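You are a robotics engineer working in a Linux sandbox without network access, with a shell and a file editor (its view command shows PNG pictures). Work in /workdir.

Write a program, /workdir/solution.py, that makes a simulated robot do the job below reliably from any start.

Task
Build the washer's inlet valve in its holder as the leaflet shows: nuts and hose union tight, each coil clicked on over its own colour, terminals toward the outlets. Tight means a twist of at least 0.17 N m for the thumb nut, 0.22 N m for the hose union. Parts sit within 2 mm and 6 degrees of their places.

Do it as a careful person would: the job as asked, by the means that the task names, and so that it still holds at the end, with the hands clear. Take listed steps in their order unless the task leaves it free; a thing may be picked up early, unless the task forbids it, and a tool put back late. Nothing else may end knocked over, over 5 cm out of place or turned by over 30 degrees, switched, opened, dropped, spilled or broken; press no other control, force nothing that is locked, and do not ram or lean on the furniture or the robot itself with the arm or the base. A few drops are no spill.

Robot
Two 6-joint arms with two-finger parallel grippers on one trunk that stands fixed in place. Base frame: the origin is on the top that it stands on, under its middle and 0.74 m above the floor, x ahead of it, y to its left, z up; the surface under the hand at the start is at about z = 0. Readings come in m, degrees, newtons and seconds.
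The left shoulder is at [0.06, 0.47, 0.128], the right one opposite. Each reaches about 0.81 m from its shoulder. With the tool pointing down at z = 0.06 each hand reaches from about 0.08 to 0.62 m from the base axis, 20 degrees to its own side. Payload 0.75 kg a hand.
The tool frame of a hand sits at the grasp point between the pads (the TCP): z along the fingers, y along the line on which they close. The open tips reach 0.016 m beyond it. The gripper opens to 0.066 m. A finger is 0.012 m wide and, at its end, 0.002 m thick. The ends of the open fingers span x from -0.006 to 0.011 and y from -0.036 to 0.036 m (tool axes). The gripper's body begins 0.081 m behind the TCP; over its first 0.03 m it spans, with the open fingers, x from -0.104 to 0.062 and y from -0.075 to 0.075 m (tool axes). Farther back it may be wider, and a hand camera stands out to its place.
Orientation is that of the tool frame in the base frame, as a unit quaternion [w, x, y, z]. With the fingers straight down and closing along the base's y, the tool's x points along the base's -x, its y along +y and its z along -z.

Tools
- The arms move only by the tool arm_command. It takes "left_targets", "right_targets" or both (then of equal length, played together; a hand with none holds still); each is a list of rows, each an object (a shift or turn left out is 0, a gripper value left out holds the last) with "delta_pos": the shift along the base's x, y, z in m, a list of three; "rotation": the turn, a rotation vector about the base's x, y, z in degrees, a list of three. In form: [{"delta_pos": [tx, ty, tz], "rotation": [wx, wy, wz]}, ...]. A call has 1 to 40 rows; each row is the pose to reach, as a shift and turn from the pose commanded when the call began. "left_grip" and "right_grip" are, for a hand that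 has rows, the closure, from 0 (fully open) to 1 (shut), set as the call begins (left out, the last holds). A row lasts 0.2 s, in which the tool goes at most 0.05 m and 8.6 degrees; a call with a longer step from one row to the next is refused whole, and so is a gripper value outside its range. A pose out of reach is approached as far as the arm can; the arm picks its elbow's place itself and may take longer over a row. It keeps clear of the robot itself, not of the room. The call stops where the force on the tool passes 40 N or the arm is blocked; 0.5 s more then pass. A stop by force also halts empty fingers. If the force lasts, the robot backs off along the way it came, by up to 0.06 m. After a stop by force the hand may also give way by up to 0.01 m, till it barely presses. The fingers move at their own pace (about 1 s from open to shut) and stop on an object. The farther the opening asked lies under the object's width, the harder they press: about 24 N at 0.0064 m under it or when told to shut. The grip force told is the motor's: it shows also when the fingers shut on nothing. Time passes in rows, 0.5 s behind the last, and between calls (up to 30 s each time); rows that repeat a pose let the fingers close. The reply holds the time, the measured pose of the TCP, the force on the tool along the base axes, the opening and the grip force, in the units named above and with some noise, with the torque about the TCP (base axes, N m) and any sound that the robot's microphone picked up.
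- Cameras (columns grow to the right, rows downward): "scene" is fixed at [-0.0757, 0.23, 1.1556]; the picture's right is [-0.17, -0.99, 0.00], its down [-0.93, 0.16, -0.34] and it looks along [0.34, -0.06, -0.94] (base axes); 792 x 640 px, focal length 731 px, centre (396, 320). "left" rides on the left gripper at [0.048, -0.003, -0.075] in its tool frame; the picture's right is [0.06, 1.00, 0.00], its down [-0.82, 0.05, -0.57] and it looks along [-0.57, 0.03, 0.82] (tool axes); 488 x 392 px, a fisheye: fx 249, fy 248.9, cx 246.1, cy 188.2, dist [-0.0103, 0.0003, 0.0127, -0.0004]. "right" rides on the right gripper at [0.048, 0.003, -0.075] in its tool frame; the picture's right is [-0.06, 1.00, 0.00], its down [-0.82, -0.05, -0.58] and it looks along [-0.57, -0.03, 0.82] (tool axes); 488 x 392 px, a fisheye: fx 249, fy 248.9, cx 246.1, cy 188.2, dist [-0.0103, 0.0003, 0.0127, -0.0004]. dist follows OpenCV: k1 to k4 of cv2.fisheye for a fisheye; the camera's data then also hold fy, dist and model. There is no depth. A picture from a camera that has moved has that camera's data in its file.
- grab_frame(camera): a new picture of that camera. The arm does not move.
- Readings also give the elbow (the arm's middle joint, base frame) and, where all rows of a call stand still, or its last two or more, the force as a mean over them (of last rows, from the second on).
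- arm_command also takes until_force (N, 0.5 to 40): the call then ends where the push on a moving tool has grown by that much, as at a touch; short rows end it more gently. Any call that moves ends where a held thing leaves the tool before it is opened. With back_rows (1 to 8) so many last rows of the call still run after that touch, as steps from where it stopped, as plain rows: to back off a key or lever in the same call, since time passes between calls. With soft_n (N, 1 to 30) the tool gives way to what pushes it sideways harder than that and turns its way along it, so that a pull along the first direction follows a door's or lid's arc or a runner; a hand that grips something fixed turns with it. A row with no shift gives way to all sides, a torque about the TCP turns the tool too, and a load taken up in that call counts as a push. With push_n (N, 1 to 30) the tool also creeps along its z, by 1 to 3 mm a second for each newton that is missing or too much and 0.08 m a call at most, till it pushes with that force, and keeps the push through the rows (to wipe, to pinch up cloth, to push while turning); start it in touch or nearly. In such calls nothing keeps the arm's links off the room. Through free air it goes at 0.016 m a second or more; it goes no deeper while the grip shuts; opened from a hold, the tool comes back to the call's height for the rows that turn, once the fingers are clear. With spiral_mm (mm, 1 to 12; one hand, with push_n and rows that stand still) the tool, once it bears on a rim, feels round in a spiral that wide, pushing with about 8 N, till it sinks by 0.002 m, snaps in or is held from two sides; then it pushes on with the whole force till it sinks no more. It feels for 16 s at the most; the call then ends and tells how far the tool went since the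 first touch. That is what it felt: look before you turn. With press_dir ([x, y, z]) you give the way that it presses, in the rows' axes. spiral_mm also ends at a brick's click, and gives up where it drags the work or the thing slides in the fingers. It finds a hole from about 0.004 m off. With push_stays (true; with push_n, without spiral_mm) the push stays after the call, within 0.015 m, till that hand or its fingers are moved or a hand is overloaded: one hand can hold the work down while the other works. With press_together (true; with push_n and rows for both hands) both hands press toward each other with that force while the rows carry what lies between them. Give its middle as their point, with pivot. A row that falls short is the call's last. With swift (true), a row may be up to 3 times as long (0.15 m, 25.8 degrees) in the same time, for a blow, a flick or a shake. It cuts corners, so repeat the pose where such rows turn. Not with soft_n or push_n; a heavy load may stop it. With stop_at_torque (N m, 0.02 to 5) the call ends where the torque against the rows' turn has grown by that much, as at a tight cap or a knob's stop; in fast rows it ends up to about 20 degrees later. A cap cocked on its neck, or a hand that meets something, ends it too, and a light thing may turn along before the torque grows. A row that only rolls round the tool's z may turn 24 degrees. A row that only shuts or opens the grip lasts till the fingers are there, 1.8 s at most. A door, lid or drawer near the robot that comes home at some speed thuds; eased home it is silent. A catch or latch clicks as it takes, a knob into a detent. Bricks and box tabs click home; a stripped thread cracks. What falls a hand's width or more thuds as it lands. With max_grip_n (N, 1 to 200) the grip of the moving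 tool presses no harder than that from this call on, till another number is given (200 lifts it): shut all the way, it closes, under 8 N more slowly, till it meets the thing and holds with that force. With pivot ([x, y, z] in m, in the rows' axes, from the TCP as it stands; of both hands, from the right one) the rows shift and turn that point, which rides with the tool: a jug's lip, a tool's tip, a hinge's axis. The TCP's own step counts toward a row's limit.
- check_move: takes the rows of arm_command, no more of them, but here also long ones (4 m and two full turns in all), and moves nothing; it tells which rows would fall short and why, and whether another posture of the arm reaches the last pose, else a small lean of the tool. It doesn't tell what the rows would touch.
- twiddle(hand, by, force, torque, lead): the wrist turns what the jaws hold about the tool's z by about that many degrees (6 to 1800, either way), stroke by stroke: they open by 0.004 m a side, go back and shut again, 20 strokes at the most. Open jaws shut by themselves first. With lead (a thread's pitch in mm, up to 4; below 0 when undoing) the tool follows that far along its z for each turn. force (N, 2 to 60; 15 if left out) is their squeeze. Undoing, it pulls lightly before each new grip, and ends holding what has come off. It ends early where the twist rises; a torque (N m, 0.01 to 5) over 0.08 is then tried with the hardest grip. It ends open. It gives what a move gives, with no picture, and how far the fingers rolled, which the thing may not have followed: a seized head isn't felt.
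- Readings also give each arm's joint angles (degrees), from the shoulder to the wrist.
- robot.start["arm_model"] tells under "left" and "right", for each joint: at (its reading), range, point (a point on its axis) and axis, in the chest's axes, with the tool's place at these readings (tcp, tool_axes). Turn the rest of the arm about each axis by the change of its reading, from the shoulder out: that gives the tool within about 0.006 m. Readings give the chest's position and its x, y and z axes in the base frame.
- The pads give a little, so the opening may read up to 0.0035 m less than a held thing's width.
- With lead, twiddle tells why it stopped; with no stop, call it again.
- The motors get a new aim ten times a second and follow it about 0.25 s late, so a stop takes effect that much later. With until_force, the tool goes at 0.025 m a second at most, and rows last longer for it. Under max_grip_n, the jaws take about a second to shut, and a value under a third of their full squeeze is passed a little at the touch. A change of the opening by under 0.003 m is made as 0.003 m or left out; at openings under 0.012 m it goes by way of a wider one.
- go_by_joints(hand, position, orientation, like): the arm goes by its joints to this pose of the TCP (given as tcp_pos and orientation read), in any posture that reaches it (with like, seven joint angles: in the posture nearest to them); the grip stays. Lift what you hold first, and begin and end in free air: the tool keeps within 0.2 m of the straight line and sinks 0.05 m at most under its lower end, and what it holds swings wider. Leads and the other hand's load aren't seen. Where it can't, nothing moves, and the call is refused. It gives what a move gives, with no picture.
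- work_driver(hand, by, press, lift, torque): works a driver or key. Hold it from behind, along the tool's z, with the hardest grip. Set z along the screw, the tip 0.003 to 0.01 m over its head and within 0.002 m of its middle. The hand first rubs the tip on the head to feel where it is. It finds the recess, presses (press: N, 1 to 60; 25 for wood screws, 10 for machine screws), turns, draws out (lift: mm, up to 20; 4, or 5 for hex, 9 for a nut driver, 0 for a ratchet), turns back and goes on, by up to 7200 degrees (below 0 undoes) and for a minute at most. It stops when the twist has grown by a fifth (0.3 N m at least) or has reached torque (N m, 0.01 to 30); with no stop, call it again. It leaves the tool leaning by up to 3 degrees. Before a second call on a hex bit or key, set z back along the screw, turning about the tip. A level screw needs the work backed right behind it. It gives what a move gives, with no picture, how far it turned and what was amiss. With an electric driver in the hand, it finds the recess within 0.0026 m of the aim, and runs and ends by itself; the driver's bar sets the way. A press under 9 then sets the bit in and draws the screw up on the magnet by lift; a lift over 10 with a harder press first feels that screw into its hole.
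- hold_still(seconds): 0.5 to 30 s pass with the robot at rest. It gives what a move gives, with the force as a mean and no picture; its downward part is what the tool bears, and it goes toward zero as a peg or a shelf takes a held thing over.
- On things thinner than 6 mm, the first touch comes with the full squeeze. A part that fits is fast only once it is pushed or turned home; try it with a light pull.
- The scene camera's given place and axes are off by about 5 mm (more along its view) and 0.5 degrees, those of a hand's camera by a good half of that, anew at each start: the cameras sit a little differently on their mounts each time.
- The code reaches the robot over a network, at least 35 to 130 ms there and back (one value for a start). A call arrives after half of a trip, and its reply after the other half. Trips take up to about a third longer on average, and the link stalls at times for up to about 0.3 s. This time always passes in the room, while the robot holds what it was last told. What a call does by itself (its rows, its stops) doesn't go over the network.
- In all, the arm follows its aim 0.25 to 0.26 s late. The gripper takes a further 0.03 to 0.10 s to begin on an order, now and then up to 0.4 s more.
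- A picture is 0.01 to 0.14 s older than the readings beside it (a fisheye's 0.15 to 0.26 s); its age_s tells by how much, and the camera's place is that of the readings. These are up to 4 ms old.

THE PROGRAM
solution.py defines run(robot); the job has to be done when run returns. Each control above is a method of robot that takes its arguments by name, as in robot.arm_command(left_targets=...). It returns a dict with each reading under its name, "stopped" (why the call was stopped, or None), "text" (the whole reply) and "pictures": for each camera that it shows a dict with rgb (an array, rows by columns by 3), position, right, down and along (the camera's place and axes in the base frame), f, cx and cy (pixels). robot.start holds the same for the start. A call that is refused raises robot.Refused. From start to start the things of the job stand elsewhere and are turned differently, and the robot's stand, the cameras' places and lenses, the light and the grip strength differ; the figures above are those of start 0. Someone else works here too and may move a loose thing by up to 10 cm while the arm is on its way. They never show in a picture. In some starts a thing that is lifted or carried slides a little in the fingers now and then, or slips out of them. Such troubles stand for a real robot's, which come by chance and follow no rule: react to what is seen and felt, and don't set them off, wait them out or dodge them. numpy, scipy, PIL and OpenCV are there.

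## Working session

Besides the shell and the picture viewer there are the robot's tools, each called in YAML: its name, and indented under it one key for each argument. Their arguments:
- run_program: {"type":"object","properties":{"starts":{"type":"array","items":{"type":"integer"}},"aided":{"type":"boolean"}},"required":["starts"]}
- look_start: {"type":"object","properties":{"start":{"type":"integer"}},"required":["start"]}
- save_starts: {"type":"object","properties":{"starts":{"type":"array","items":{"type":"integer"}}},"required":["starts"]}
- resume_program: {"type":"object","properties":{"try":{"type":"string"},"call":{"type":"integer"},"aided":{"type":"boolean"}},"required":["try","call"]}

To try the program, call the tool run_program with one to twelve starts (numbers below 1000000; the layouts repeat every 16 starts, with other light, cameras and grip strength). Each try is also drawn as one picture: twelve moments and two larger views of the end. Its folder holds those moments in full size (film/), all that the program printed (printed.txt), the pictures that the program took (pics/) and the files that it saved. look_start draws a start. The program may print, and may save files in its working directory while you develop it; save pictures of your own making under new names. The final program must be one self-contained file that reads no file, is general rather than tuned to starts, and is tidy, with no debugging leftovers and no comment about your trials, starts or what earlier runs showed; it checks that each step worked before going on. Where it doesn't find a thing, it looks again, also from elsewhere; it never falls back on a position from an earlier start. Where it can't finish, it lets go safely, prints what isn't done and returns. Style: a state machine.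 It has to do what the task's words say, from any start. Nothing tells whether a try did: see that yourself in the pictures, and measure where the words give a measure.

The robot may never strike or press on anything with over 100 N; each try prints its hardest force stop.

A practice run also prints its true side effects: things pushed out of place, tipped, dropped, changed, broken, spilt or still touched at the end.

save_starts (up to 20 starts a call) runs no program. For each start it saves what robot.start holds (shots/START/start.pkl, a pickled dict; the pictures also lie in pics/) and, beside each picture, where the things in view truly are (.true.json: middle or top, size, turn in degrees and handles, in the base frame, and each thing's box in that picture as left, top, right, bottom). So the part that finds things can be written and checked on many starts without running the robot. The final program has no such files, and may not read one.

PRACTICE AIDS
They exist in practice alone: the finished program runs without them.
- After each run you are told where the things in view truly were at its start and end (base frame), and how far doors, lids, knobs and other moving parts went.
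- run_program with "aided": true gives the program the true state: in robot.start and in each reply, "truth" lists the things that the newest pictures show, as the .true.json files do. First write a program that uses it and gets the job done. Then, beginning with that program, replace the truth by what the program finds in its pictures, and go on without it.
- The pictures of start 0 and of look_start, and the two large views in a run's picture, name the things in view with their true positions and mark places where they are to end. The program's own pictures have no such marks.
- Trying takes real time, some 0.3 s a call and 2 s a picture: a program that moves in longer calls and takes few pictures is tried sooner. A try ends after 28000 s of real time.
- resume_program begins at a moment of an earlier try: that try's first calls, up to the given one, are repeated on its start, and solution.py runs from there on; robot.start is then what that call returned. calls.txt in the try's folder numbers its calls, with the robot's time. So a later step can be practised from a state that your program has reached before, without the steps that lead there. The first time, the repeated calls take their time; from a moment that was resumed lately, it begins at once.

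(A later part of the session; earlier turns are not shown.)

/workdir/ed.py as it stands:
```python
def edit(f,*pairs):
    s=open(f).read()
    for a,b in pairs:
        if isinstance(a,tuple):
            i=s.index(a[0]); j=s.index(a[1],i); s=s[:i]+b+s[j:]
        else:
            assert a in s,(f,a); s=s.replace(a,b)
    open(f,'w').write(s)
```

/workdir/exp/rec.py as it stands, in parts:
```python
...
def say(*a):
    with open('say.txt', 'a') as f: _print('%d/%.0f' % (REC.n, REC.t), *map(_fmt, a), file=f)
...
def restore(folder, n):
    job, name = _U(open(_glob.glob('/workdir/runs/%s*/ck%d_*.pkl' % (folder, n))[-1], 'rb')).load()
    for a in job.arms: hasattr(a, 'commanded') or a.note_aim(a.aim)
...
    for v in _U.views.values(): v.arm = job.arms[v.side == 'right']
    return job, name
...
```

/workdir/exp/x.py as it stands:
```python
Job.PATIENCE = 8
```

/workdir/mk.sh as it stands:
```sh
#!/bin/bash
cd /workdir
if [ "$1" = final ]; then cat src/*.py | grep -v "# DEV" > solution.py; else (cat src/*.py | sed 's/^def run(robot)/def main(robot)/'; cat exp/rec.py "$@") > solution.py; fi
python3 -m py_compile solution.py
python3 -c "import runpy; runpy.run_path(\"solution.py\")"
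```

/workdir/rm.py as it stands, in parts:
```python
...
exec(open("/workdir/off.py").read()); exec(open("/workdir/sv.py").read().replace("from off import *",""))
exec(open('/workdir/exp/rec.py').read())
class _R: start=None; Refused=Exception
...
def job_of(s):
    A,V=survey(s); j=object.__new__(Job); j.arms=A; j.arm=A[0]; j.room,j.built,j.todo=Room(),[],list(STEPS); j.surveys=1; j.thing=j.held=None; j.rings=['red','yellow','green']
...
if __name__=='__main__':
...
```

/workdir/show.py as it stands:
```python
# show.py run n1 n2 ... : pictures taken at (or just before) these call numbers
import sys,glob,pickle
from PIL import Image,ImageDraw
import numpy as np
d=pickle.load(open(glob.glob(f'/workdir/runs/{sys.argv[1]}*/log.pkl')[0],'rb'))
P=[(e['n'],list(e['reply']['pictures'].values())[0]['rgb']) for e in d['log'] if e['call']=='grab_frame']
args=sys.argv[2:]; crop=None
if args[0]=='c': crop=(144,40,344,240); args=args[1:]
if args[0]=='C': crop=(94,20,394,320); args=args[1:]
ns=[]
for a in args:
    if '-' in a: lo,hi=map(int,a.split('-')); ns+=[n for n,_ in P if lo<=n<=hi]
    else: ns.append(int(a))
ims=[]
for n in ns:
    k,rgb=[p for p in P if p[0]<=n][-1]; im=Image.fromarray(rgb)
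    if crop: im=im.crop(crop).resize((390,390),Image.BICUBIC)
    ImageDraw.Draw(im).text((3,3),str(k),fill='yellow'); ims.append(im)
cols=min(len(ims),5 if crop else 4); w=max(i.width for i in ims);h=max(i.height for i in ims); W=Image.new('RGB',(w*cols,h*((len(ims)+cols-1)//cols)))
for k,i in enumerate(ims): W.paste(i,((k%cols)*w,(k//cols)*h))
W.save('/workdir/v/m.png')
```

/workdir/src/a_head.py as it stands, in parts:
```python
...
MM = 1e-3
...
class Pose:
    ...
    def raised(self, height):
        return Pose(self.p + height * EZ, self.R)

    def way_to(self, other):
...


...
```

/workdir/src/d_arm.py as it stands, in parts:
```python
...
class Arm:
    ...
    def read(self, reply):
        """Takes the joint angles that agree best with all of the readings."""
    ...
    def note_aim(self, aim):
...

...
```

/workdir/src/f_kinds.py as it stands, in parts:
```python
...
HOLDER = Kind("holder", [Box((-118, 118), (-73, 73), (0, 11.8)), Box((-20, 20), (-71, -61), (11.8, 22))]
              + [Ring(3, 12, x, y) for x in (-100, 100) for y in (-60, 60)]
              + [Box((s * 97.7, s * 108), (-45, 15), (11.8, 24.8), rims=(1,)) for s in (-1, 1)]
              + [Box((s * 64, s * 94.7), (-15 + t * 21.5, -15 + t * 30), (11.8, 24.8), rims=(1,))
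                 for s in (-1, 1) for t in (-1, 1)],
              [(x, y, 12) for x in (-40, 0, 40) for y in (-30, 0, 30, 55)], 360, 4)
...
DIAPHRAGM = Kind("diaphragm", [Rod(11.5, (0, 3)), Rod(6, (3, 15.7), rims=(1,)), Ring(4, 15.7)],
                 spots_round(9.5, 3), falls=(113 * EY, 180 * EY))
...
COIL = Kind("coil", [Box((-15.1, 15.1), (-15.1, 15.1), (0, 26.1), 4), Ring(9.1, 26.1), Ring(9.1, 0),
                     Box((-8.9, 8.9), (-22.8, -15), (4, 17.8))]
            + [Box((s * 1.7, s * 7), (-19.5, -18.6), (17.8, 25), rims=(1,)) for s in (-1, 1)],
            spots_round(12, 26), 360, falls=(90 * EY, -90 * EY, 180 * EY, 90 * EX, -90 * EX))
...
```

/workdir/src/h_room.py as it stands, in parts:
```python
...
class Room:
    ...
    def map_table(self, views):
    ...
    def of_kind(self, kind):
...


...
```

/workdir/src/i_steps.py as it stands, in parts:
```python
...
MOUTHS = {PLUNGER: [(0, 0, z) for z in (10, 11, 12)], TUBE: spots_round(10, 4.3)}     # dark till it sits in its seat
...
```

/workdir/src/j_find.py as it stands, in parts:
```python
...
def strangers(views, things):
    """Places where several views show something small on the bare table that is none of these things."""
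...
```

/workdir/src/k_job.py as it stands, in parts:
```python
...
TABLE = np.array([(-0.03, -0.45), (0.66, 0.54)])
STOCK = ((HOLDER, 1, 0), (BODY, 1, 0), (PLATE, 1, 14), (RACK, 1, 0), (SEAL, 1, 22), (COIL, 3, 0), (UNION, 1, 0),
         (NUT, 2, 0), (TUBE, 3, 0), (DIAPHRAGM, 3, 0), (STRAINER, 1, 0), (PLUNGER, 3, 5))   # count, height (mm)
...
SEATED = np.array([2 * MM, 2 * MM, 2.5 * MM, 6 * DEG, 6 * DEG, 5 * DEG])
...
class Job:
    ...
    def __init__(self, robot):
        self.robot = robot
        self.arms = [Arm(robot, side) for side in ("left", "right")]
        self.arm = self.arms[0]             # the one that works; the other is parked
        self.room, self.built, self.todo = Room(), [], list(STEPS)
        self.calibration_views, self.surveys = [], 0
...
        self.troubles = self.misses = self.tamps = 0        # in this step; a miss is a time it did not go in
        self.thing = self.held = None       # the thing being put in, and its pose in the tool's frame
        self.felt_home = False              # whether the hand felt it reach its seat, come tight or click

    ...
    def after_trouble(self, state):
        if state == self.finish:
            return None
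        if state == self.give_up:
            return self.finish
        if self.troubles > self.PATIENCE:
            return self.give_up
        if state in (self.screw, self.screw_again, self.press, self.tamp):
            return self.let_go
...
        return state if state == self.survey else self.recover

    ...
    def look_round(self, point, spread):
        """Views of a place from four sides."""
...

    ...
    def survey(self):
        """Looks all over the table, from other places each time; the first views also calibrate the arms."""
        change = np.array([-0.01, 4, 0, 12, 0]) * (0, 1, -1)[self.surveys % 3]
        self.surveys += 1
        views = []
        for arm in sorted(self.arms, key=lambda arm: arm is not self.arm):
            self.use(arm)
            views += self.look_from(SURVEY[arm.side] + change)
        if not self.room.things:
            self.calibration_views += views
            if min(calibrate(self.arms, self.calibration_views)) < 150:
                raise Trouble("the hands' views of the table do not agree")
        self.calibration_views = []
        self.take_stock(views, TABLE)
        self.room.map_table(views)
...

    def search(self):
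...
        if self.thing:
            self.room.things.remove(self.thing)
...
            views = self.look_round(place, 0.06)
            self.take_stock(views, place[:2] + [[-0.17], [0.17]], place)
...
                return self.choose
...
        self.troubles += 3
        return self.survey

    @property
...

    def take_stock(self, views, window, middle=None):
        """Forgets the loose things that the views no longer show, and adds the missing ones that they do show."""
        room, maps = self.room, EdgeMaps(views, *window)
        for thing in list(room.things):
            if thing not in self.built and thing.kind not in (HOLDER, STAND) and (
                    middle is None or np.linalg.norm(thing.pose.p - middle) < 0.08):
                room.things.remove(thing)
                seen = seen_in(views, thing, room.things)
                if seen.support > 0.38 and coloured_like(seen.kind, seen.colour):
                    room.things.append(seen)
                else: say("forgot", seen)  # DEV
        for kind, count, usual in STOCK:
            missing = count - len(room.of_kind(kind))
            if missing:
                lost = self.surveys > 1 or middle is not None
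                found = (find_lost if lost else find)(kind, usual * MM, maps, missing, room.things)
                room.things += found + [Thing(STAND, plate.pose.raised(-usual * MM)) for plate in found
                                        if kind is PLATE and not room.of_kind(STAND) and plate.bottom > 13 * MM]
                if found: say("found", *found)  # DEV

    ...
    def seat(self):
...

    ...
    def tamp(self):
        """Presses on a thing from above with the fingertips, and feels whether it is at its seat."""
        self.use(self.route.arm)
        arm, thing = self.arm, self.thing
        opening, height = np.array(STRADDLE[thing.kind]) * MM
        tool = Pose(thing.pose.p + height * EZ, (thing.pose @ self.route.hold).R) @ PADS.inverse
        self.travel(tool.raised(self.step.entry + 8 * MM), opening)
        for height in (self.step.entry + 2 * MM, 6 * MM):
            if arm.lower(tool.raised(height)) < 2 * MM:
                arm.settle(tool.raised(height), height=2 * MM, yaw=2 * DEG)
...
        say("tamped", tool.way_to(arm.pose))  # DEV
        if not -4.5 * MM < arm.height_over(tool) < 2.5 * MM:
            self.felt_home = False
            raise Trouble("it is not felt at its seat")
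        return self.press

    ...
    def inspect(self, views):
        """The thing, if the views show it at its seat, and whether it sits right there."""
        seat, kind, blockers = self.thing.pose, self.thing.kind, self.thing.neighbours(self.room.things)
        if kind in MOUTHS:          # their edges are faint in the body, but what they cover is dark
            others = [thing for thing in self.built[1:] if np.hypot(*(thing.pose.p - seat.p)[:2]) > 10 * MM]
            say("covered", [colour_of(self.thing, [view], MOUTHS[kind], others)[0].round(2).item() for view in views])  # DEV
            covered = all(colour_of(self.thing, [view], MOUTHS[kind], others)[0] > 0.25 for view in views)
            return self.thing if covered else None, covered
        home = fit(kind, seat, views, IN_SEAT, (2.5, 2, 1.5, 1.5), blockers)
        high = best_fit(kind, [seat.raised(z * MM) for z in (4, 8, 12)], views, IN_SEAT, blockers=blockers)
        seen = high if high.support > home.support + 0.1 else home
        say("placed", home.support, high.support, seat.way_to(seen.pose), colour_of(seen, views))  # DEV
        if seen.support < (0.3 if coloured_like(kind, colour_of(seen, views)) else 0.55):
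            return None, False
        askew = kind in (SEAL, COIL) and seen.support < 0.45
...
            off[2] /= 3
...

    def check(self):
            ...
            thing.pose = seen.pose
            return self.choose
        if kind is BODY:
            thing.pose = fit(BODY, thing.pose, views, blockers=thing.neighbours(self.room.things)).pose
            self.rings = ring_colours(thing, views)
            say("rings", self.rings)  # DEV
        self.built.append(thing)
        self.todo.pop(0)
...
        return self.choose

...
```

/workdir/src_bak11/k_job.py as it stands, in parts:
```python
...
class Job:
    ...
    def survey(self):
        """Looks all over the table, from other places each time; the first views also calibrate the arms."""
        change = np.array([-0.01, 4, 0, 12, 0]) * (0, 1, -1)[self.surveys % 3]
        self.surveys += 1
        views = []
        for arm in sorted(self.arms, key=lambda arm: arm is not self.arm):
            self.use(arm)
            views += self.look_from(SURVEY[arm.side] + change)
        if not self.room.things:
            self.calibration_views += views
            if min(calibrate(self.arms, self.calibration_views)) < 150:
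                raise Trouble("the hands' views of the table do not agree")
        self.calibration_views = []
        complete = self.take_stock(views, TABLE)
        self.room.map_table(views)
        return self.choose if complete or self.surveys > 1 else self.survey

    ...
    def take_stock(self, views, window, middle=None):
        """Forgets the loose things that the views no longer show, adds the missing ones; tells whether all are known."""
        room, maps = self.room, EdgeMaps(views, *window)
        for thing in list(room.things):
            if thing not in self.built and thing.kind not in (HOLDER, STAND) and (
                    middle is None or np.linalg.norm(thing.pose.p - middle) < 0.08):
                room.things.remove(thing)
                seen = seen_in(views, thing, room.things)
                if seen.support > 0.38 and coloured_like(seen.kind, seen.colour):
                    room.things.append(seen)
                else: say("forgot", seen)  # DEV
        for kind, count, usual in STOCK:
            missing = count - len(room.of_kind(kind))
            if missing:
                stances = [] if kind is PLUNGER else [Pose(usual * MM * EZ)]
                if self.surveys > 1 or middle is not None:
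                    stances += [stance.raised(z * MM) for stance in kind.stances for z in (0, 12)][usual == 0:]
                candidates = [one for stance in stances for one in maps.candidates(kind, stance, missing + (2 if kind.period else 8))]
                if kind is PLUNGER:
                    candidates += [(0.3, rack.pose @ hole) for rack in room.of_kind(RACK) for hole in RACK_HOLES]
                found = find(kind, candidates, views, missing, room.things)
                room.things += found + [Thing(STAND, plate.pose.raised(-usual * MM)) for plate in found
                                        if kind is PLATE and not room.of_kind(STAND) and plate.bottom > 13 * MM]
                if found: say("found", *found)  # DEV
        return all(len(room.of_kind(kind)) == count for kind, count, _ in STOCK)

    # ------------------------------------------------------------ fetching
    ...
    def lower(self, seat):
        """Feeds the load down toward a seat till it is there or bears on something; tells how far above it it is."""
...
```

```bash
cd /workdir; cat > /tmp/e1.py <<'EOF'
exec(open('/workdir/ed.py').read())
edit('src/k_job.py',
('''        self.calibration_views, self.surveys = [], 0
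''','''        self.calibration_views, self.surveys = [], 0
        self.leads = []                     # places where a missing thing may lie
'''),
('''        if state in (self.screw, self.screw_again, self.press, self.tamp):
            return self.let_go
''','''        if state in (self.screw, self.screw_again, self.press, self.tamp):
            return self.let_go
        if state in (self.locate, self.take, self.carry, self.set_down):
            self.room.mishaps.append(self.arm.pose)
'''),
(('''        complete = self.take_stock(views, TABLE)
''','''    def take_stock('''),'''        self.take_stock(views, TABLE)
        self.room.map_table(views)
        self.leads = strangers(views, self.room.things) if self.missing else []
        return self.survey if self.missing and self.surveys == 1 else self.choose

    def search(self):
        """Looks for the step's thing where it was last, then wherever something unknown showed, then everywhere."""
        if self.thing:
            self.room.things.remove(self.thing)
            self.leads, self.thing = [self.thing.middle], None
        visited = []
        while self.leads and len(visited) < 4:
            place = self.leads.pop(0)
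            views = self.look_round(place, 0.06)
            self.take_stock(views, place[:2] + [[-0.17], [0.17]], place)
            if not {HOLDER, self.todo[0].kind} & set(self.missing):
                return self.choose
            visited.append(place)
            self.leads += [lead for lead in strangers(views, self.room.things)
                           if np.linalg.norm(np.array(visited + self.leads) - lead, axis=1).min() > 0.06]
            say("leads", *self.leads)  # DEV
        self.troubles += 3
        return self.survey

    @property
    def missing(self):
        return [kind for kind, count, _ in STOCK if len(self.room.of_kind(kind)) < count]

'''),
('''adds the missing ones; tells whether all are known."""''','''and adds the missing ones that they do show."""'''),
('''        return all(len(room.of_kind(kind)) == count for kind, count, _ in STOCK)
''',''),
('''        arm.lower(tool.raised(-(0 if thing.kind is COIL else 5) * MM))
''','''        arm.lower(tool.raised(-5 * MM * (thing.kind in MOUTHS)))
'''),
('''        return seen, np.abs(seat.way_to(seen.pose) / SEATED).max() < 1 and not askew
''','''        off = np.abs(seat.way_to(seen.pose) / SEATED)
        if kind is DIAPHRAGM and self.felt_home:        # black in a black bore: its height is felt better than seen
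            off[2] /= 3
        return seen, off.max() < 1 and not askew
'''),
('''        self.thing, self.troubles, self.misses, self.tamps = None, 0, 0, 0
''','''        self.thing, self.troubles, self.misses, self.tamps, self.room.mishaps = None, 0, 0, 0, []
'''),
)
edit('rm.py',("ok=j.take_stock(V,TABLE); j.room.map_table(V); return j,ok","j.take_stock(V,TABLE); j.room.map_table(V); return j,[k.name for k in j.missing]"))
edit('exp/rec.py',("    for a in job.arms: hasattr(a, 'commanded') or a.note_aim(a.aim)\n","    for a in job.arms: hasattr(a, 'commanded') or a.note_aim(a.aim)\n    job.__dict__.setdefault('leads', []); job.room.__dict__.setdefault('mishaps', [])\n"))
EOF
python3 /tmp/e1.py && ./mk.sh exp/x.py; (timeout 560 python3 rm.py 17 18 19 20 22 23 > /tmp/rm1.txt 2>&1 & timeout 560 python3 rm.py 24 26 27 28 30 31 > /tmp/rm2.txt 2>&1; wait); cat /tmp/rm1.txt /tmp/rm2.txt
```

```text
start 17 [] 39 s
  body l1.4(9); hragm l2.7(0)[5s]; hragm l2.7(0)[3s]; hragm l3.7(14); unger l0.6(0); unger l1.3(14); unger r1.2(0)[4s];  tube l0.3(0);  tube l0.3(0);  tube l0.3(0); plate r2.1(14); b nut r1.4R(0); b nut l1.4(0); b nut r1.4(0); ainer l1.4(14); seal r1.9R(0); seal l1.7(0); union r0.4R(0); union l0.4(0); coil r0.7R(0); coil l0.6(0); coil r2.3R(0); coil l2.2(0); coil r3.0(0)
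start 18 [] 36 s
  body l1.0(0); hragm l2.7(0)[3s]; hragm l2.7(0); hragm l3.4(14); unger l1.3(14); unger r1.3(14); unger r1.0(0);  tube l0.3(0);  tube l0.3(0);  tube l0.3(0); plate r2.5(25); b nut l2.4R(14); b nut l1.4(0); b nut r2.4(0); ainer l1.5(14); seal r1.9R(0); seal l1.7(0); union r0.4R(0); union l0.4(0); coil r0.7R(0); coil l0.6(0); coil r2.5R(0); coil l2.2(0); coil r2.6(0)
start 19 [] 35 s
  body l1.5(9); hragm l2.7(0)[3s]; hragm l2.7(0)[5s]; hragm l2.7(0); unger l1.3(14)[3s]; unger r1.3(14)[4s]; unger r1.0(0);  tube l0.3(0);  tube l0.4(0);  tube l0.3(0); plate r2.1(14); b nut r2.5R(14); b nut l1.4(0); b nut r1.4(0); ainer l1.5(14); seal r1.9R(0); seal l1.7(0); union r0.4R(0); union l0.4(0); coil r0.8R(0); coil l0.6(0); coil r2.3R(0); coil l2.2(0); coil r2.7(0)
start 20 [] 39 s
  body l1.5(9); hragm l2.7(0)[4s]; hragm l2.7(0)[6s]; hragm l2.7(0)[3s]; unger l1.3(14)[3s]; unger r1.3(14)[4s]; unger r0.6(0);  tube l0.3(0);  tube l0.6(0);  tube l0.4(0); plate r2.0(14); b nut r1.4R(0); b nut l1.4(0); b nut r2.3R(14); b nut r1.4(0); ainer l0.8(0); seal r2.0R(0); seal l1.7(0); union r0.4R(0); union l0.4(0); coil r0.8R(0); coil l0.7(0); coil r2.3R(0); coil l2.2(0); coil r2.2(0)
start 22 [] 40 s
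  body l1.0(0); hragm l2.7(0)[6s]; hragm l2.7(0)[4s]; hragm l2.7(0)[3s]; unger r1.6(14)[4s]; unger r1.3(14)[4s]; unger r0.6(0);  tube l0.3(0);  tube l0.3(0);  tube l0.4(0); plate r3.7(14); b nut r1.4R(0); b nut l1.4(0); b nut r1.4(0); ainer l1.2(0); seal r2.0R(0); seal l1.7(0); union r0.4R(0); union l0.4(0); coil l1.9(0); coil r2.3R(0); coil l2.2(0); coil r2.2(0)
start 23 [] 38 s
  body l1.4(0); hragm l2.7(0)[6s]; hragm l3.2(0); hragm l3.5(14); unger l0.6(0); unger l1.3(14)[3s]; unger r0.6(0);  tube l0.3(0);  tube l0.3(0);  tube l0.5(0); plate r2.0(14); b nut r2.3R(14); b nut l1.5(0); b nut r2.7R(14); b nut l1.5(0); ainer l1.9(25); seal r2.6R(0); seal l2.1(0); union r0.4R(0); union l0.4(0); coil r0.8R(0); coil l0.7(0); coil r2.4R(0); coil l2.3(0); coil r2.2(0)
start 24 [] 39 s
  body l1.5(9); hragm l2.7(0)[5s]; hragm l2.7(0); hragm l2.7(0)[3s]; unger l0.7(0); unger l1.3(14); unger r0.9(0);  tube l0.3(0);  tube l0.3(0);  tube l0.3(0); plate r3.3(34); b nut r1.4R(0); b nut l1.4(0); b nut r1.4(0); ainer l1.9(25); seal r1.9R(0); seal l1.7(0); union r0.4R(0); union l0.4(0); coil r0.7R(0); coil l0.6(0); coil r2.3R(0); coil l2.2(0); coil r2.5(0)
start 26 [] 35 s
  body l1.6(9); hragm l2.7(0)[5s]; hragm l2.7(0); hragm l2.7(0)[4s]; unger r1.3(14); unger r1.3(14)[3s]; unger r0.6(0);  tube l0.3(0);  tube l0.4(0);  tube l1.0(14); plate r2.0(14); b nut l1.4(0); b nut r1.4(0); ainer l1.5(14); seal r2.1R(0); seal l1.8(0); union r0.5R(0); union l0.5(0); coil l1.6(0); coil r2.3R(0); coil l2.3(0); coil r2.2(0)
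start 27 [] 34 s
  body l1.1(0); hragm l2.7(0)[5s]; hragm l2.7(0)[5s]; hragm l3.4(14); unger r0.7(0); unger r0.6(0); unger r0.6(0);  tube l0.3(0);  tube l0.3(0);  tube l0.4(0); plate r1.4(0); b nut r1.4R(0); b nut l1.4(0); b nut r1.4(0); ainer l1.1(0); seal r2.2(0); union r0.4(0); coil r0.7(0); coil r2.4(0); coil r2.3(0)
start 28 [] 38 s
  body l1.0(0); hragm l2.7(0)[5s]; hragm l2.7(0)[3s]; hragm l2.7(0); unger l1.3(14)[3s]; unger r1.3(14)[4s]; unger r1.1(0);  tube l0.3(0);  tube l0.3(0);  tube l0.3(0); plate r2.2(14); b nut l2.3(0); b nut r1.4(0); ainer l1.2(0); seal r1.9R(0); seal l1.7(0); union r0.4R(0); union l0.4(0); coil r0.7R(0); coil l0.6(0); coil r2.3R(0); coil l2.2(0); coil r2.8(0)
start 30 [] 40 s
  body l1.5(9); hragm l2.7(0)[6s]; hragm l2.7(0)[5s]; hragm l3.4(14); unger l0.9(0); unger r1.3(0); unger r0.6(0);  tube l0.3(0);  tube l0.3(0);  tube l0.9(0); plate r1.9(0); b nut r2.7R(0); b nut l2.0(0); b nut r1.4(0); ainer l1.5(14); seal r2.0R(0)[4s]; seal l1.7(0); union r0.4R(0); union l0.4(0); coil r1.4(0); coil r2.3R(0); coil l2.2(0); coil r2.3(0)
start 31 [] 37 s
  body l1.3(0); hragm l2.7(0)[4s]; hragm l2.7(0)[4s]; hragm l3.2(0); unger l0.6(0); unger l0.6(0); unger r1.1(0);  tube l0.3(0);  tube l0.3(0);  tube l0.8(0); plate r5.2(34); b nut r1.4R(0); b nut l1.4(0); b nut r1.4(0); ainer l0.8(0); seal r2.0R(0); seal l1.7(0); union r0.4R(0); union l0.4(0); coil r0.7R(0); coil l0.6(0); coil r2.4R(0); coil l2.2(0); coil r2.8(0)
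```

```bash
cd /workdir; rm -rf src_bak12; cp -r src src_bak12; ./mk.sh exp/x.py
```

```text
(no output)
```

run_program:
  starts: [33,44,48,49,50,51]
  aided: true

```text
start 33: the program ran to its end; ended at 1989 s after 1186 calls; force stops 0; side effects: none; picture: runs/038_start33/film.png
truly, at the start (base frame, m): valve body middle [0.459, 0.303, 0.024], turned -87.0 degrees; diaphragm middle [0.278, 0.252, 0.008], turned -128.0 degrees; plunger middle [0.124, -0.069, 0.02], turned -84.0 degrees; guide tube middle [0.363, 0.253, 0.021], turned -96.0 degrees; diaphragm middle [0.207, 0.215, 0.008], turned -105.0 degrees; plunger middle [0.128, -0.109, 0.02], turned -84.0 degrees; guide tube middle [0.352, 0.307, 0.021], turned -86.0 degrees; diaphragm middle [0.146, 0.367, 0.008], turned -70.0 degrees; plunger middle [0.133, -0.148, 0.02], turned -84.0 degrees; guide tube middle [0.338, 0.386, 0.021], turned -91.0 degrees; clamp plate middle [0.491, -0.103, 0.016], turned -88.0 degrees; inlet strainer middle [0.215, 0.439, 0.014], turned -122.0 degrees; seal ring middle [0.138, -0.195, 0.025], turned -84.0 degrees; red coil middle [0.277, -0.262, 0.013], turned -107.0 degrees; yellow coil middle [0.284, -0.09, 0.013], turned -109.0 degrees; green coil middle [0.233, -0.17, 0.013], turned -69.0 degrees
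truly, at the end (base frame, m): valve body middle [0.309, 0.08, 0.036], turned -90.0 degrees; guide tube middle [0.29, 0.12, 0.052], turned -138.0 degrees; guide tube middle [0.29, 0.08, 0.052], turned -73.0 degrees; guide tube middle [0.291, 0.041, 0.052], turned -163.0 degrees; clamp plate middle [0.29, 0.08, 0.042], turned -90.0 degrees; red coil middle [0.286, 0.12, 0.057], turned -90.0 degrees; yellow coil middle [0.286, 0.08, 0.057], turned -89.0 degrees; green coil middle [0.287, 0.04, 0.057], turned -90.0 degrees; thumb nut middle [0.29, 0.16, 0.052], turned 15.0 degrees; thumb nut middle [0.291, 0.0, 0.052], turned -97.0 degrees; hose union middle [0.352, 0.08, 0.071], turned -62.0 degrees; plunger block middle [0.131, -0.132, 0.013], turned -84.0 degrees; plate rest middle [0.491, -0.103, 0.007], turned -88.0 degrees; leaflet middle [0.644, 0.444, 0.133], turned -90.0 degrees
847 seal: it is not where it was set down
1185 The valve is built.

start 44: the program ran to its end; ended at 1937 s after 1094 calls; force stops 0; side effects: none; picture: runs/038_start44/film.png
truly, at the start (base frame, m): valve body middle [0.429, 0.364, 0.024], turned -98.0 degrees; diaphragm middle [0.182, 0.223, 0.008], turned -83.0 degrees; plunger middle [0.176, -0.117, 0.02], turned -61.0 degrees; guide tube middle [0.448, 0.195, 0.021], turned -65.0 degrees; diaphragm middle [0.255, 0.31, 0.008], turned -110.0 degrees; plunger middle [0.195, -0.151, 0.02], turned -61.0 degrees; guide tube middle [0.202, 0.277, 0.021], turned -117.0 degrees; diaphragm middle [0.273, 0.419, 0.008], turned -59.0 degrees; plunger middle [0.215, -0.186, 0.02], turned -61.0 degrees; guide tube middle [0.324, 0.428, 0.021], turned -90.0 degrees; clamp plate middle [0.5, -0.083,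 0.016], turned -80.0 degrees; inlet strainer middle [0.202, 0.361, 0.014], turned -119.0 degrees; seal ring middle [0.238, -0.227, 0.025], turned -61.0 degrees; red coil middle [0.389, -0.274, 0.013], turned -72.0 degrees; yellow coil middle [0.308, -0.124, 0.013], turned -86.0 degrees; green coil middle [0.332, -0.216, 0.013], turned -103.0 degrees
truly, at the end (base frame, m): valve body middle [0.31, 0.081, 0.036], turned -90.0 degrees; guide tube middle [0.291, 0.121, 0.052], turned -127.0 degrees; guide tube middle [0.291, 0.081, 0.052], turned 173.0 degrees; guide tube middle [0.291, 0.041, 0.052], turned -163.0 degrees; clamp plate middle [0.291, 0.081, 0.042], turned -90.0 degrees; red coil middle [0.287, 0.121, 0.057], turned -90.0 degrees; yellow coil middle [0.287, 0.08, 0.057], turned -89.0 degrees; green coil middle [0.287, 0.041, 0.057], turned -90.0 degrees; thumb nut middle [0.291, 0.161, 0.052], turned -158.0 degrees; thumb nut middle [0.291, 0.001, 0.052], turned -77.0 degrees; hose union middle [0.353, 0.081, 0.071], turned -8.0 degrees; plunger block middle [0.206, -0.175, 0.013], turned -61.0 degrees; leaflet middle [0.65, 0.348, 0.133], turned -90.0 degrees; plate rest middle [0.5, -0.083, 0.007], turned -80.0 degrees
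954 left coil: it slipped out of the fingers
1093 The valve is built.

start 48: the program ran to its end; ended at 2030 s after 1203 calls; force stops 0; side effects: none; picture: runs/038_start48/film.png
truly, at the start (base frame, m): valve body middle [0.435, 0.371, 0.024], turned -92.0 degrees; diaphragm middle [0.177, 0.224, 0.008], turned -85.0 degrees; plunger middle [0.188, -0.09, 0.02], turned -123.0 degrees; guide tube middle [0.41, 0.188, 0.021], turned -79.0 degrees; diaphragm middle [0.328, 0.362, 0.008], turned -112.0 degrees; plunger middle [0.166, -0.124, 0.02], turned -123.0 degrees; guide tube middle [0.328, 0.275, 0.021], turned -99.0 degrees; diaphragm middle [0.228, 0.392, 0.008], turned -93.0 degrees; plunger middle [0.144, -0.157, 0.02], turned -123.0 degrees; guide tube middle [0.329, 0.426, 0.021], turned -105.0 degrees; clamp plate middle [0.493, -0.064, 0.016], turned -100.0 degrees; inlet strainer middle [0.19, 0.314, 0.014], turned -122.0 degrees; seal ring middle [0.118, -0.196, 0.025], turned -123.0 degrees; red coil middle [0.263, -0.257, 0.013], turned -93.0 degrees; yellow coil middle [0.327, -0.078, 0.013], turned -94.0 degrees; green coil middle [0.348, -0.135, 0.013], turned -60.0 degrees
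truly, at the end (base frame, m): valve body middle [0.309, 0.08, 0.036], turned -90.0 degrees; guide tube middle [0.291, 0.12, 0.052], turned -95.0 degrees; guide tube middle [0.29, 0.08, 0.052], turned -78.0 degrees; guide tube middle [0.29, 0.04, 0.052], turned -117.0 degrees; clamp plate middle [0.29, 0.08, 0.042], turned -90.0 degrees; red coil middle [0.286, 0.12, 0.057], turned -90.0 degrees; yellow coil middle [0.286, 0.08, 0.057], turned -90.0 degrees; green coil middle [0.286, 0.04, 0.057], turned -90.0 degrees; thumb nut middle [0.29, 0.16, 0.052], turned -38.0 degrees; thumb nut middle [0.29, 0.0, 0.052], turned -73.0 degrees; hose union middle [0.352, 0.08, 0.071], turned 5.0 degrees; plunger block middle [0.152, -0.145, 0.013], turned -123.0 degrees; leaflet middle [0.625, 0.444, 0.133], turned -89.0 degrees; plate rest middle [0.493, -0.064, 0.007], turned -100.0 degrees
153 left diaphragm: it is no longer where it was
232 right diaphragm: it slipped out of the fingers
1202 The valve is built.

start 49: the program ran to its end; ended at 1204 s after 651 calls; force stops 0; side effects: none; picture: runs/038_start49/film.png
truly, at the start (base frame, m): valve body middle [0.459, 0.303, 0.024], turned -87.0 degrees; diaphragm middle [0.278, 0.252, 0.008], turned -128.0 degrees; plunger middle [0.124, -0.069, 0.02], turned -84.0 degrees; guide tube middle [0.363, 0.253, 0.021], turned -96.0 degrees; diaphragm middle [0.207, 0.215, 0.008], turned -105.0 degrees; plunger middle [0.128, -0.109, 0.02], turned -84.0 degrees; guide tube middle [0.352, 0.307, 0.021], turned -86.0 degrees; diaphragm middle [0.146, 0.367, 0.008], turned -70.0 degrees; plunger middle [0.133, -0.148, 0.02], turned -84.0 degrees; guide tube middle [0.338, 0.386, 0.021],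 turned -91.0 degrees; clamp plate middle [0.491, -0.103, 0.016], turned -88.0 degrees; inlet strainer middle [0.215, 0.439, 0.014], turned -122.0 degrees; seal ring middle [0.138, -0.195, 0.025], turned -84.0 degrees; red coil middle [0.277, -0.262, 0.013], turned -107.0 degrees; yellow coil middle [0.284, -0.09, 0.013], turned -109.0 degrees; green coil middle [0.233, -0.17, 0.013], turned -69.0 degrees
truly, at the end (base frame, m): valve body middle [0.31, 0.079, 0.036], turned -90.0 degrees; diaphragm middle [0.29, 0.08, 0.035], turned -131.0 degrees; plunger middle [0.291, 0.12, 0.048], turned -45.0 degrees; guide tube middle [0.363, 0.253, 0.021], turned -96.0 degrees; diaphragm middle [0.29, 0.12, 0.035], turned -112.0 degrees; plunger middle [0.129, -0.108, 0.02], turned -84.0 degrees; guide tube middle [0.352, 0.307, 0.021], turned -86.0 degrees; diaphragm middle [0.29, 0.039, 0.035], turned -68.0 degrees; plunger middle [0.29, 0.08, 0.048], turned -121.0 degrees; guide tube middle [0.338, 0.386, 0.021], turned -91.0 degrees; clamp plate middle [0.491, -0.103, 0.016], turned -88.0 degrees; inlet strainer middle [0.215, 0.439, 0.014], turned -122.0 degrees; seal ring middle [0.138, -0.194, 0.025], turned -84.0 degrees; red coil middle [0.277, -0.262, 0.013], turned -107.0 degrees; yellow coil middle [0.284, -0.09, 0.013], turned -109.0 degrees; green coil middle [0.233, -0.17, 0.013], turned -69.0 degrees
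274 middle plunger: it is no longer where it was
436 right plunger: no hand can bring it from where it is
543 right plunger: no hand can bring it from where it is
650 right plunger: no hand can bring it from where it is
650 Not done: right plunger, left guide tube, middle guide tube, right guide tube, clamp plate, left thumb nut, right thumb nut, strainer, seal, hose union, middle coil, left coil, right coil

start 50: the program ran to its end; ended at 2004 s after 1205 calls; force stops 0; side effects: none; picture: runs/038_start50/film.png
truly, at the start (base frame, m): valve body middle [0.418, 0.372, 0.024], turned -90.0 degrees; diaphragm middle [0.19, 0.253, 0.008], turned -72.0 degrees; plunger middle [0.207, -0.112, 0.02], turned -89.0 degrees; guide tube middle [0.418, 0.191, 0.021], turned -103.0 degrees; diaphragm middle [0.299, 0.267, 0.008], turned -71.0 degrees; plunger middle [0.208, -0.152, 0.02], turned -89.0 degrees; guide tube middle [0.319, 0.318, 0.021], turned -64.0 degrees; diaphragm middle [0.159, 0.344, 0.008], turned -108.0 degrees; plunger middle [0.208, -0.192, 0.02], turned -89.0 degrees; guide tube middle [0.304, 0.388, 0.021], turned -79.0 degrees; clamp plate middle [0.573, -0.123, 0.016], turned -98.0 degrees; inlet strainer middle [0.215, 0.464, 0.014], turned -115.0 degrees; seal ring middle [0.209, -0.239, 0.025], turned -89.0 degrees; red coil middle [0.34, -0.221, 0.013], turned -84.0 degrees; yellow coil middle [0.319, -0.082, 0.013], turned -74.0 degrees; green coil middle [0.334, -0.165, 0.013], turned -100.0 degrees
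truly, at the end (base frame, m): valve body middle [0.309, 0.08, 0.036], turned -90.0 degrees; guide tube middle [0.29, 0.08, 0.052], turned -72.0 degrees; guide tube middle [0.291, 0.12, 0.052], turned -45.0 degrees; guide tube middle [0.29, 0.04, 0.052], turned -99.0 degrees; clamp plate middle [0.29, 0.08, 0.042], turned -90.0 degrees; red coil middle [0.286, 0.12, 0.057], turned -90.0 degrees; yellow coil middle [0.286, 0.08, 0.057], turned -89.0 degrees; green coil middle [0.287, 0.04, 0.057], turned -89.0 degrees; thumb nut middle [0.29, 0.16, 0.052], turned -40.0 degrees; thumb nut middle [0.291, 0.0, 0.052], turned -72.0 degrees; hose union middle [0.352, 0.08, 0.071], turned -31.0 degrees; plunger block middle [0.207, -0.179, 0.013], turned -89.0 degrees; leaflet middle [0.641, 0.401, 0.133], turned -94.0 degrees; plate rest middle [0.573, -0.123, 0.007], turned -98.0 degrees
371 left guide tube: it is no longer where it was
887 seal: it does not go in
1204 The valve is built.

start 51: the program ran to its end; ended at 1957 s after 1151 calls; force stops 0; side effects: none; picture: runs/038_start51/film.png
truly, at the start (base frame, m): valve body middle [0.432, 0.35, 0.024], turned -92.0 degrees; diaphragm middle [0.188, 0.238, 0.008], turned -79.0 degrees; plunger middle [0.19, -0.106, 0.02], turned -77.0 degrees; guide tube middle [0.317, 0.241, 0.021], turned -87.0 degrees; diaphragm middle [0.232, 0.244, 0.008], turned -67.0 degrees; plunger middle [0.199, -0.145, 0.02], turned -77.0 degrees; guide tube middle [0.202, 0.304, 0.021], turned -109.0 degrees; diaphragm middle [0.278, 0.387, 0.008], turned -78.0 degrees; plunger middle [0.208, -0.184, 0.02], turned -77.0 degrees; guide tube middle [0.329, 0.325, 0.021], turned -92.0 degrees; clamp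 plate middle [0.473, -0.246, 0.016], turned -88.0 degrees; inlet strainer middle [0.128, 0.327, 0.014], turned -54.0 degrees; seal ring middle [0.219, -0.23, 0.025], turned -77.0 degrees; red coil middle [0.326, -0.248, 0.013], turned -104.0 degrees; yellow coil middle [0.31, -0.1, 0.013], turned -114.0 degrees; green coil middle [0.318, -0.16, 0.013], turned -107.0 degrees
truly, at the end (base frame, m): valve body middle [0.31, 0.081, 0.036], turned -90.0 degrees; guide tube middle [0.291, 0.12, 0.052], turned -71.0 degrees; guide tube middle [0.291, 0.081, 0.052], turned -167.0 degrees; guide tube middle [0.291, 0.041, 0.052], turned -154.0 degrees; clamp plate middle [0.29, 0.081, 0.042], turned -90.0 degrees; red coil middle [0.287, 0.121, 0.057], turned -90.0 degrees; yellow coil middle [0.287, 0.081, 0.057], turned -89.0 degrees; green coil middle [0.287, 0.041, 0.057], turned -90.0 degrees; thumb nut middle [0.291, 0.001, 0.052], turned -93.0 degrees; thumb nut middle [0.291, 0.161, 0.052], turned 92.0 degrees; hose union middle [0.353, 0.081, 0.071], turned -22.0 degrees; plunger block middle [0.205, -0.169, 0.013], turned -77.0 degrees; plate rest middle [0.473, -0.246, 0.007], turned -88.0 degrees; leaflet middle [0.612, 0.427, 0.133], turned -90.0 degrees
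825 seal: it slipped out of the fingers
1150 The valve is built.
```

```bash
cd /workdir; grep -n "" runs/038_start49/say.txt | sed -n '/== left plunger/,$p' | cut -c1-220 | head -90
```

```text
50:224/418 == left plunger left 0.62  r 0.54 0.43 lean 0.04421 0.0573 tilt 0.04421 0.0573
51:232/432 look plunger [135.4 -68.9   4.9] y-83.5 s0.48 [0.1 0.3 -0.0 | -0.0 -0.0 -0.0]
52:248/451 gripped 12 0.0055 31.70 0.36 False [-0.3 -0.3 -0.0 | 0.0 -0.0 0.0] [-0.1 0.0 0.1 | 0.0 0.4 0.0]
53:252/458 plunger 0.45 [-0.6 0.1 0.0 | 0.0 -0.0 -0.0]
54:252/458 in hand 0.49 0.49 0.0055 [-0.1 0.1 0.2 | 0.0 -0.2 -0.0] [-0.1 0.1 0.2 | 0.0 -0.2 -0.0]
55:252/458 body 0.54 [-0.0 0.1 0.0 | 0.0 -0.0 0.1]
56:254/462 hover 1 [0.6 -0.7 13.0 | -0.0 -0.2 -0.0]
57:255/463 dip [-0.5 0.5 5.8 | 0.8 0.4 -0.0] [-1.4, 0.1, -0.7]
58:256/465 down [-0.0 -0.2 -0.5 | -0.2 -0.0 -0.2] [2.2, -4.8, 1.2]
59:266/475 covered [0.8199999928474426, 0.5400000214576721]
60:266/475 == middle plunger left 1.25  r 0.58 0.46 lean 14.96 15.06 tilt 0.04267 0.05692
61:274/490 look plunger [ 139.8 -107.     4.9] y-83.5 s0.35 [0.2 2.3 -0.0 | -0.0 0.0 0.0]
62:274/490 !! middle plunger: it is no longer where it was
63:290/521 leads
64:397/712    cand plunger [326.  145.   15.8] y-88.4 s0.45 88.92 0.45 [0.64 0.36 0.18]
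65:397/712    cand plunger [  30.5 -370.     4.6] y174.8 s0.42 90.24 0.42 [0.3  0.31 0.37]
66:397/712 found plunger [326.  145.   15.8] y-88.4 s0.45
67:397/712 == middle plunger right 1.26  r 0.33 0.60 lean 15.04 14.99 tilt 0.04242 0.05692
68:406/752 look plunger [ 144.4 -147.5    4.9] y96.5 s0.54 [0.1 0.2 -0.0 | -0.0 -0.0 -0.0]
69:410/756 gripped 0 0.0055 32.20 0.20 False [-0.0 -0.2 -0.0 | 0.0 -0.0 -0.0] [0.0 0.0 0.1 | 0.0 -0.2 -0.0]
70:414/764 plunger 0.49 [-1.5 0.1 0.4 | 0.0 -0.0 -0.0]
71:414/764 in hand 0.61 0.61 0.0055 [-0.3 0.0 0.8 | 0.0 -1.0 -0.0] [-0.3 0.0 0.8 | 0.0 -1.0 -0.0]
72:414/764 body 0.61 [-0.2 0.1 0.0 | 0.0 -0.0 0.1]
73:419/771 hover 4 [0.4 0.1 11.9 | 0.2 -0.2 0.3]
74:421/774 dip [-0.3 0.1 8.5 | -0.3 0.1 0.3] [-2.8, -4.2, -1.2]
75:426/782 down [0.2 1.2 1.7 | 0.1 -0.1 0.4] [1.5, 3.3, 1.6]
76:436/793 covered [0.7900000214576721, 0.4300000071525574]
77:436/793 !! right plunger: no hand can bring it from where it is
78:543/982 forgot plunger [324.7 144.   15.8] y-86.9 s0.20
79:543/982    cand plunger [171.6 511.    3.5] y-89.4 s0.52 90.00 0.57 [0.3  0.35 0.44]
80:543/982    cand plunger [170.9 511.3   2.2] y-87.7 s0.54 86.76 0.54 [0.29 0.35 0.44]
81:543/982    cand plunger [159.  -75.3   3.5] y-84.7 s0.46 90.00 0.51 [0.3  0.33 0.41]
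82:543/982    cand plunger [158.9 -76.5   2.4] y-85.6 s0.50 90.68 0.50 [0.29 0.33 0.41]
83:543/982 found plunger [171.6 511.    3.5] y-89.4 s0.52
84:543/982 !! right plunger: no hand can bring it from where it is
85:650/1200 !! right plunger: no hand can bring it from where it is
86:650/1200 !! Not done: right plunger, left guide tube, middle guide tube, right guide tube, clamp plate, left thumb nut, right thumb nut, strainer, seal, hose union, middle coil, left coil, right coil
```

View /workdir/runs/038_start49/film.png

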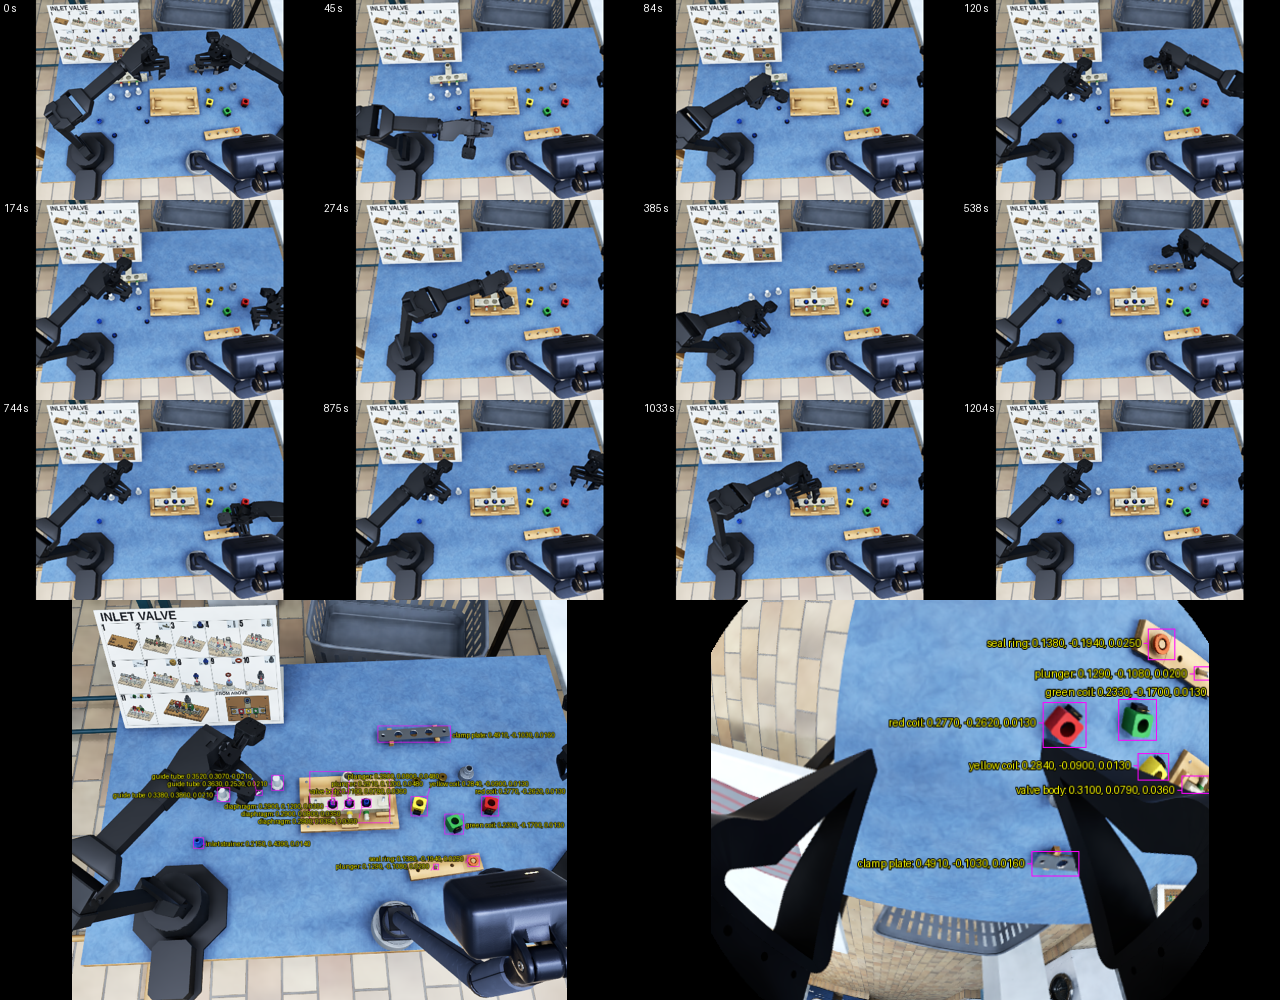

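```bash
cd /workdir; python3 show.py 038_start49 267-290; grep -h "look plunger" runs/03[2-8]*/say.txt | awk '{for(i=1;i<=NF;i++) if($i ~ /^s0/) printf "%s ", $i}' | tr ' ' '\n' | sort | tr '\n' ' '; echo; grep -h "found" runs/03[4-8]*/say.txt | grep plunger | cut -c1-200
```

```text
s0.35 s0.35 s0.36 s0.42 s0.42 s0.42 s0.43 s0.45 s0.45 s0.45 s0.45 s0.47 s0.48 s0.48 s0.48 s0.48 s0.48 s0.50 s0.50 s0.50 s0.51 s0.51 s0.52 s0.52 s0.52 s0.52 s0.53 s0.53 s0.54 s0.54 s0.54 s0.54 s0.54 s0.54 s0.55 s0.55 s0.55 s0.56 s0.56 s0.56 s0.56 s0.56 s0.57 s0.57 s0.58 s0.59 s0.59 s0.59 s0.59 s0.60 s0.60 s0.61 s0.61 s0.61 s0.61 s0.61 s0.64 s0.64 s0.65 s0.68 
109/213 found plunger [151.6 -91.4   5.1] y81.9 s0.61 plunger [162.8 -12.1   5.2] y81.9 s0.54 plunger [157.1 -51.7   5.1] y81.9 s0.54
108/198 found plunger [ 149.6 -226.2    5. ] y116.0 s0.63 plunger [ 132.1 -190.3    5. ] y116.0 s0.58 plunger [ 114.5 -154.7    5. ] y116.0 s0.58
108/201 found plunger [  22.2 -193.5    5.1] y99.1 s0.53 plunger [  15.9 -153.9    5.1] y99.1 s0.52 plunger [  28.3 -233.     5.1] y99.1 s0.49
108/200 found plunger [ 186.1 -197.5    4.9] y55.2 s0.53 plunger [ 162.9 -230.6    4.9] y55.2 s0.51 plunger [ 208.9 -164.8    5. ] y55.2 s0.47
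108/197 found plunger [ 144.4 -149.     5. ] y96.5 s0.62 plunger [135.3 -69.5   5. ] y96.5 s0.58 plunger [ 139.9 -109.3    4.9] y96.5 s0.55
108/202 found plunger [ 208.  -111.8    5. ] y91.0 s0.60 plunger [ 209.1 -192.1    4.9] y91.0 s0.53 plunger [ 208.7 -151.8    4.9] y91.0 s0.49
108/194 found plunger [ 219.9 -186.5    5.1] y119.3 s0.66 plunger [ 180.8 -116.9    5.2] y119.3 s0.59 plunger [ 200.5 -151.7    5.2] y119.3 s0.59
108/193 found plunger [ 145.2 -160.4    5. ] y69.6 s0.58 plunger [ 159.2 -122.7    5. ] y69.6 s0.53 plunger [173.1 -85.3   5. ] y69.6 s0.47
108/198 found plunger [112.1 -91.6   5. ] y88.0 s0.57 plunger [ 109.2 -171.6    5. ] y88.0 s0.55 plunger [ 110.5 -131.7    5. ] y88.0 s0.53
108/192 found plunger [ 141.9 -114.7    5.2] y93.0 s0.53 plunger [137.6 -34.4   5.3] y93.0 s0.53 plunger [139.7 -74.6   5.2] y93.0 s0.51
108/197 found plunger [ 144.3 -148.8    4.8] y96.5 s0.63 plunger [135.4 -69.2   4.8] y96.5 s0.60 plunger [ 139.9 -109.     4.8] y96.5 s0.56
108/193 found plunger [ 219.9 -186.4    4.9] y119.3 s0.66 plunger [ 200.6 -151.6    5. ] y119.3 s0.59 plunger [ 181. -117.    5.] y119.3 s0.59
108/196 found plunger [190.3 -91.1   5.1] y57.1 s0.63 plunger [ 147.1 -158.2    5.1] y57.1 s0.59 plunger [ 168.6 -124.5    5.1] y57.1 s0.51
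108/195 found plunger [ 144.3 -149.1    4.9] y96.5 s0.52 plunger [135.3 -69.3   5. ] y96.5 s0.51 plunger [ 139.6 -109.3    4.9] y96.5 s0.49
397/712 found plunger [326.  145.   15.8] y-88.4 s0.45
543/982 found plunger [171.6 511.    3.5] y-89.4 s0.52
108/191 found plunger [ 207.8 -111.9    5. ] y90.9 s0.68 plunger [ 209.1 -191.8    5. ] y90.9 s0.63 plunger [ 208.3 -151.9    5. ] y90.9 s0.61
108/196 found plunger [ 203.5 -182.8    5. ] y103.1 s0.66 plunger [ 194.4 -143.9    5. ] y103.1 s0.65 plunger [ 185.2 -105.     5.1] y103.1 s0.63
```

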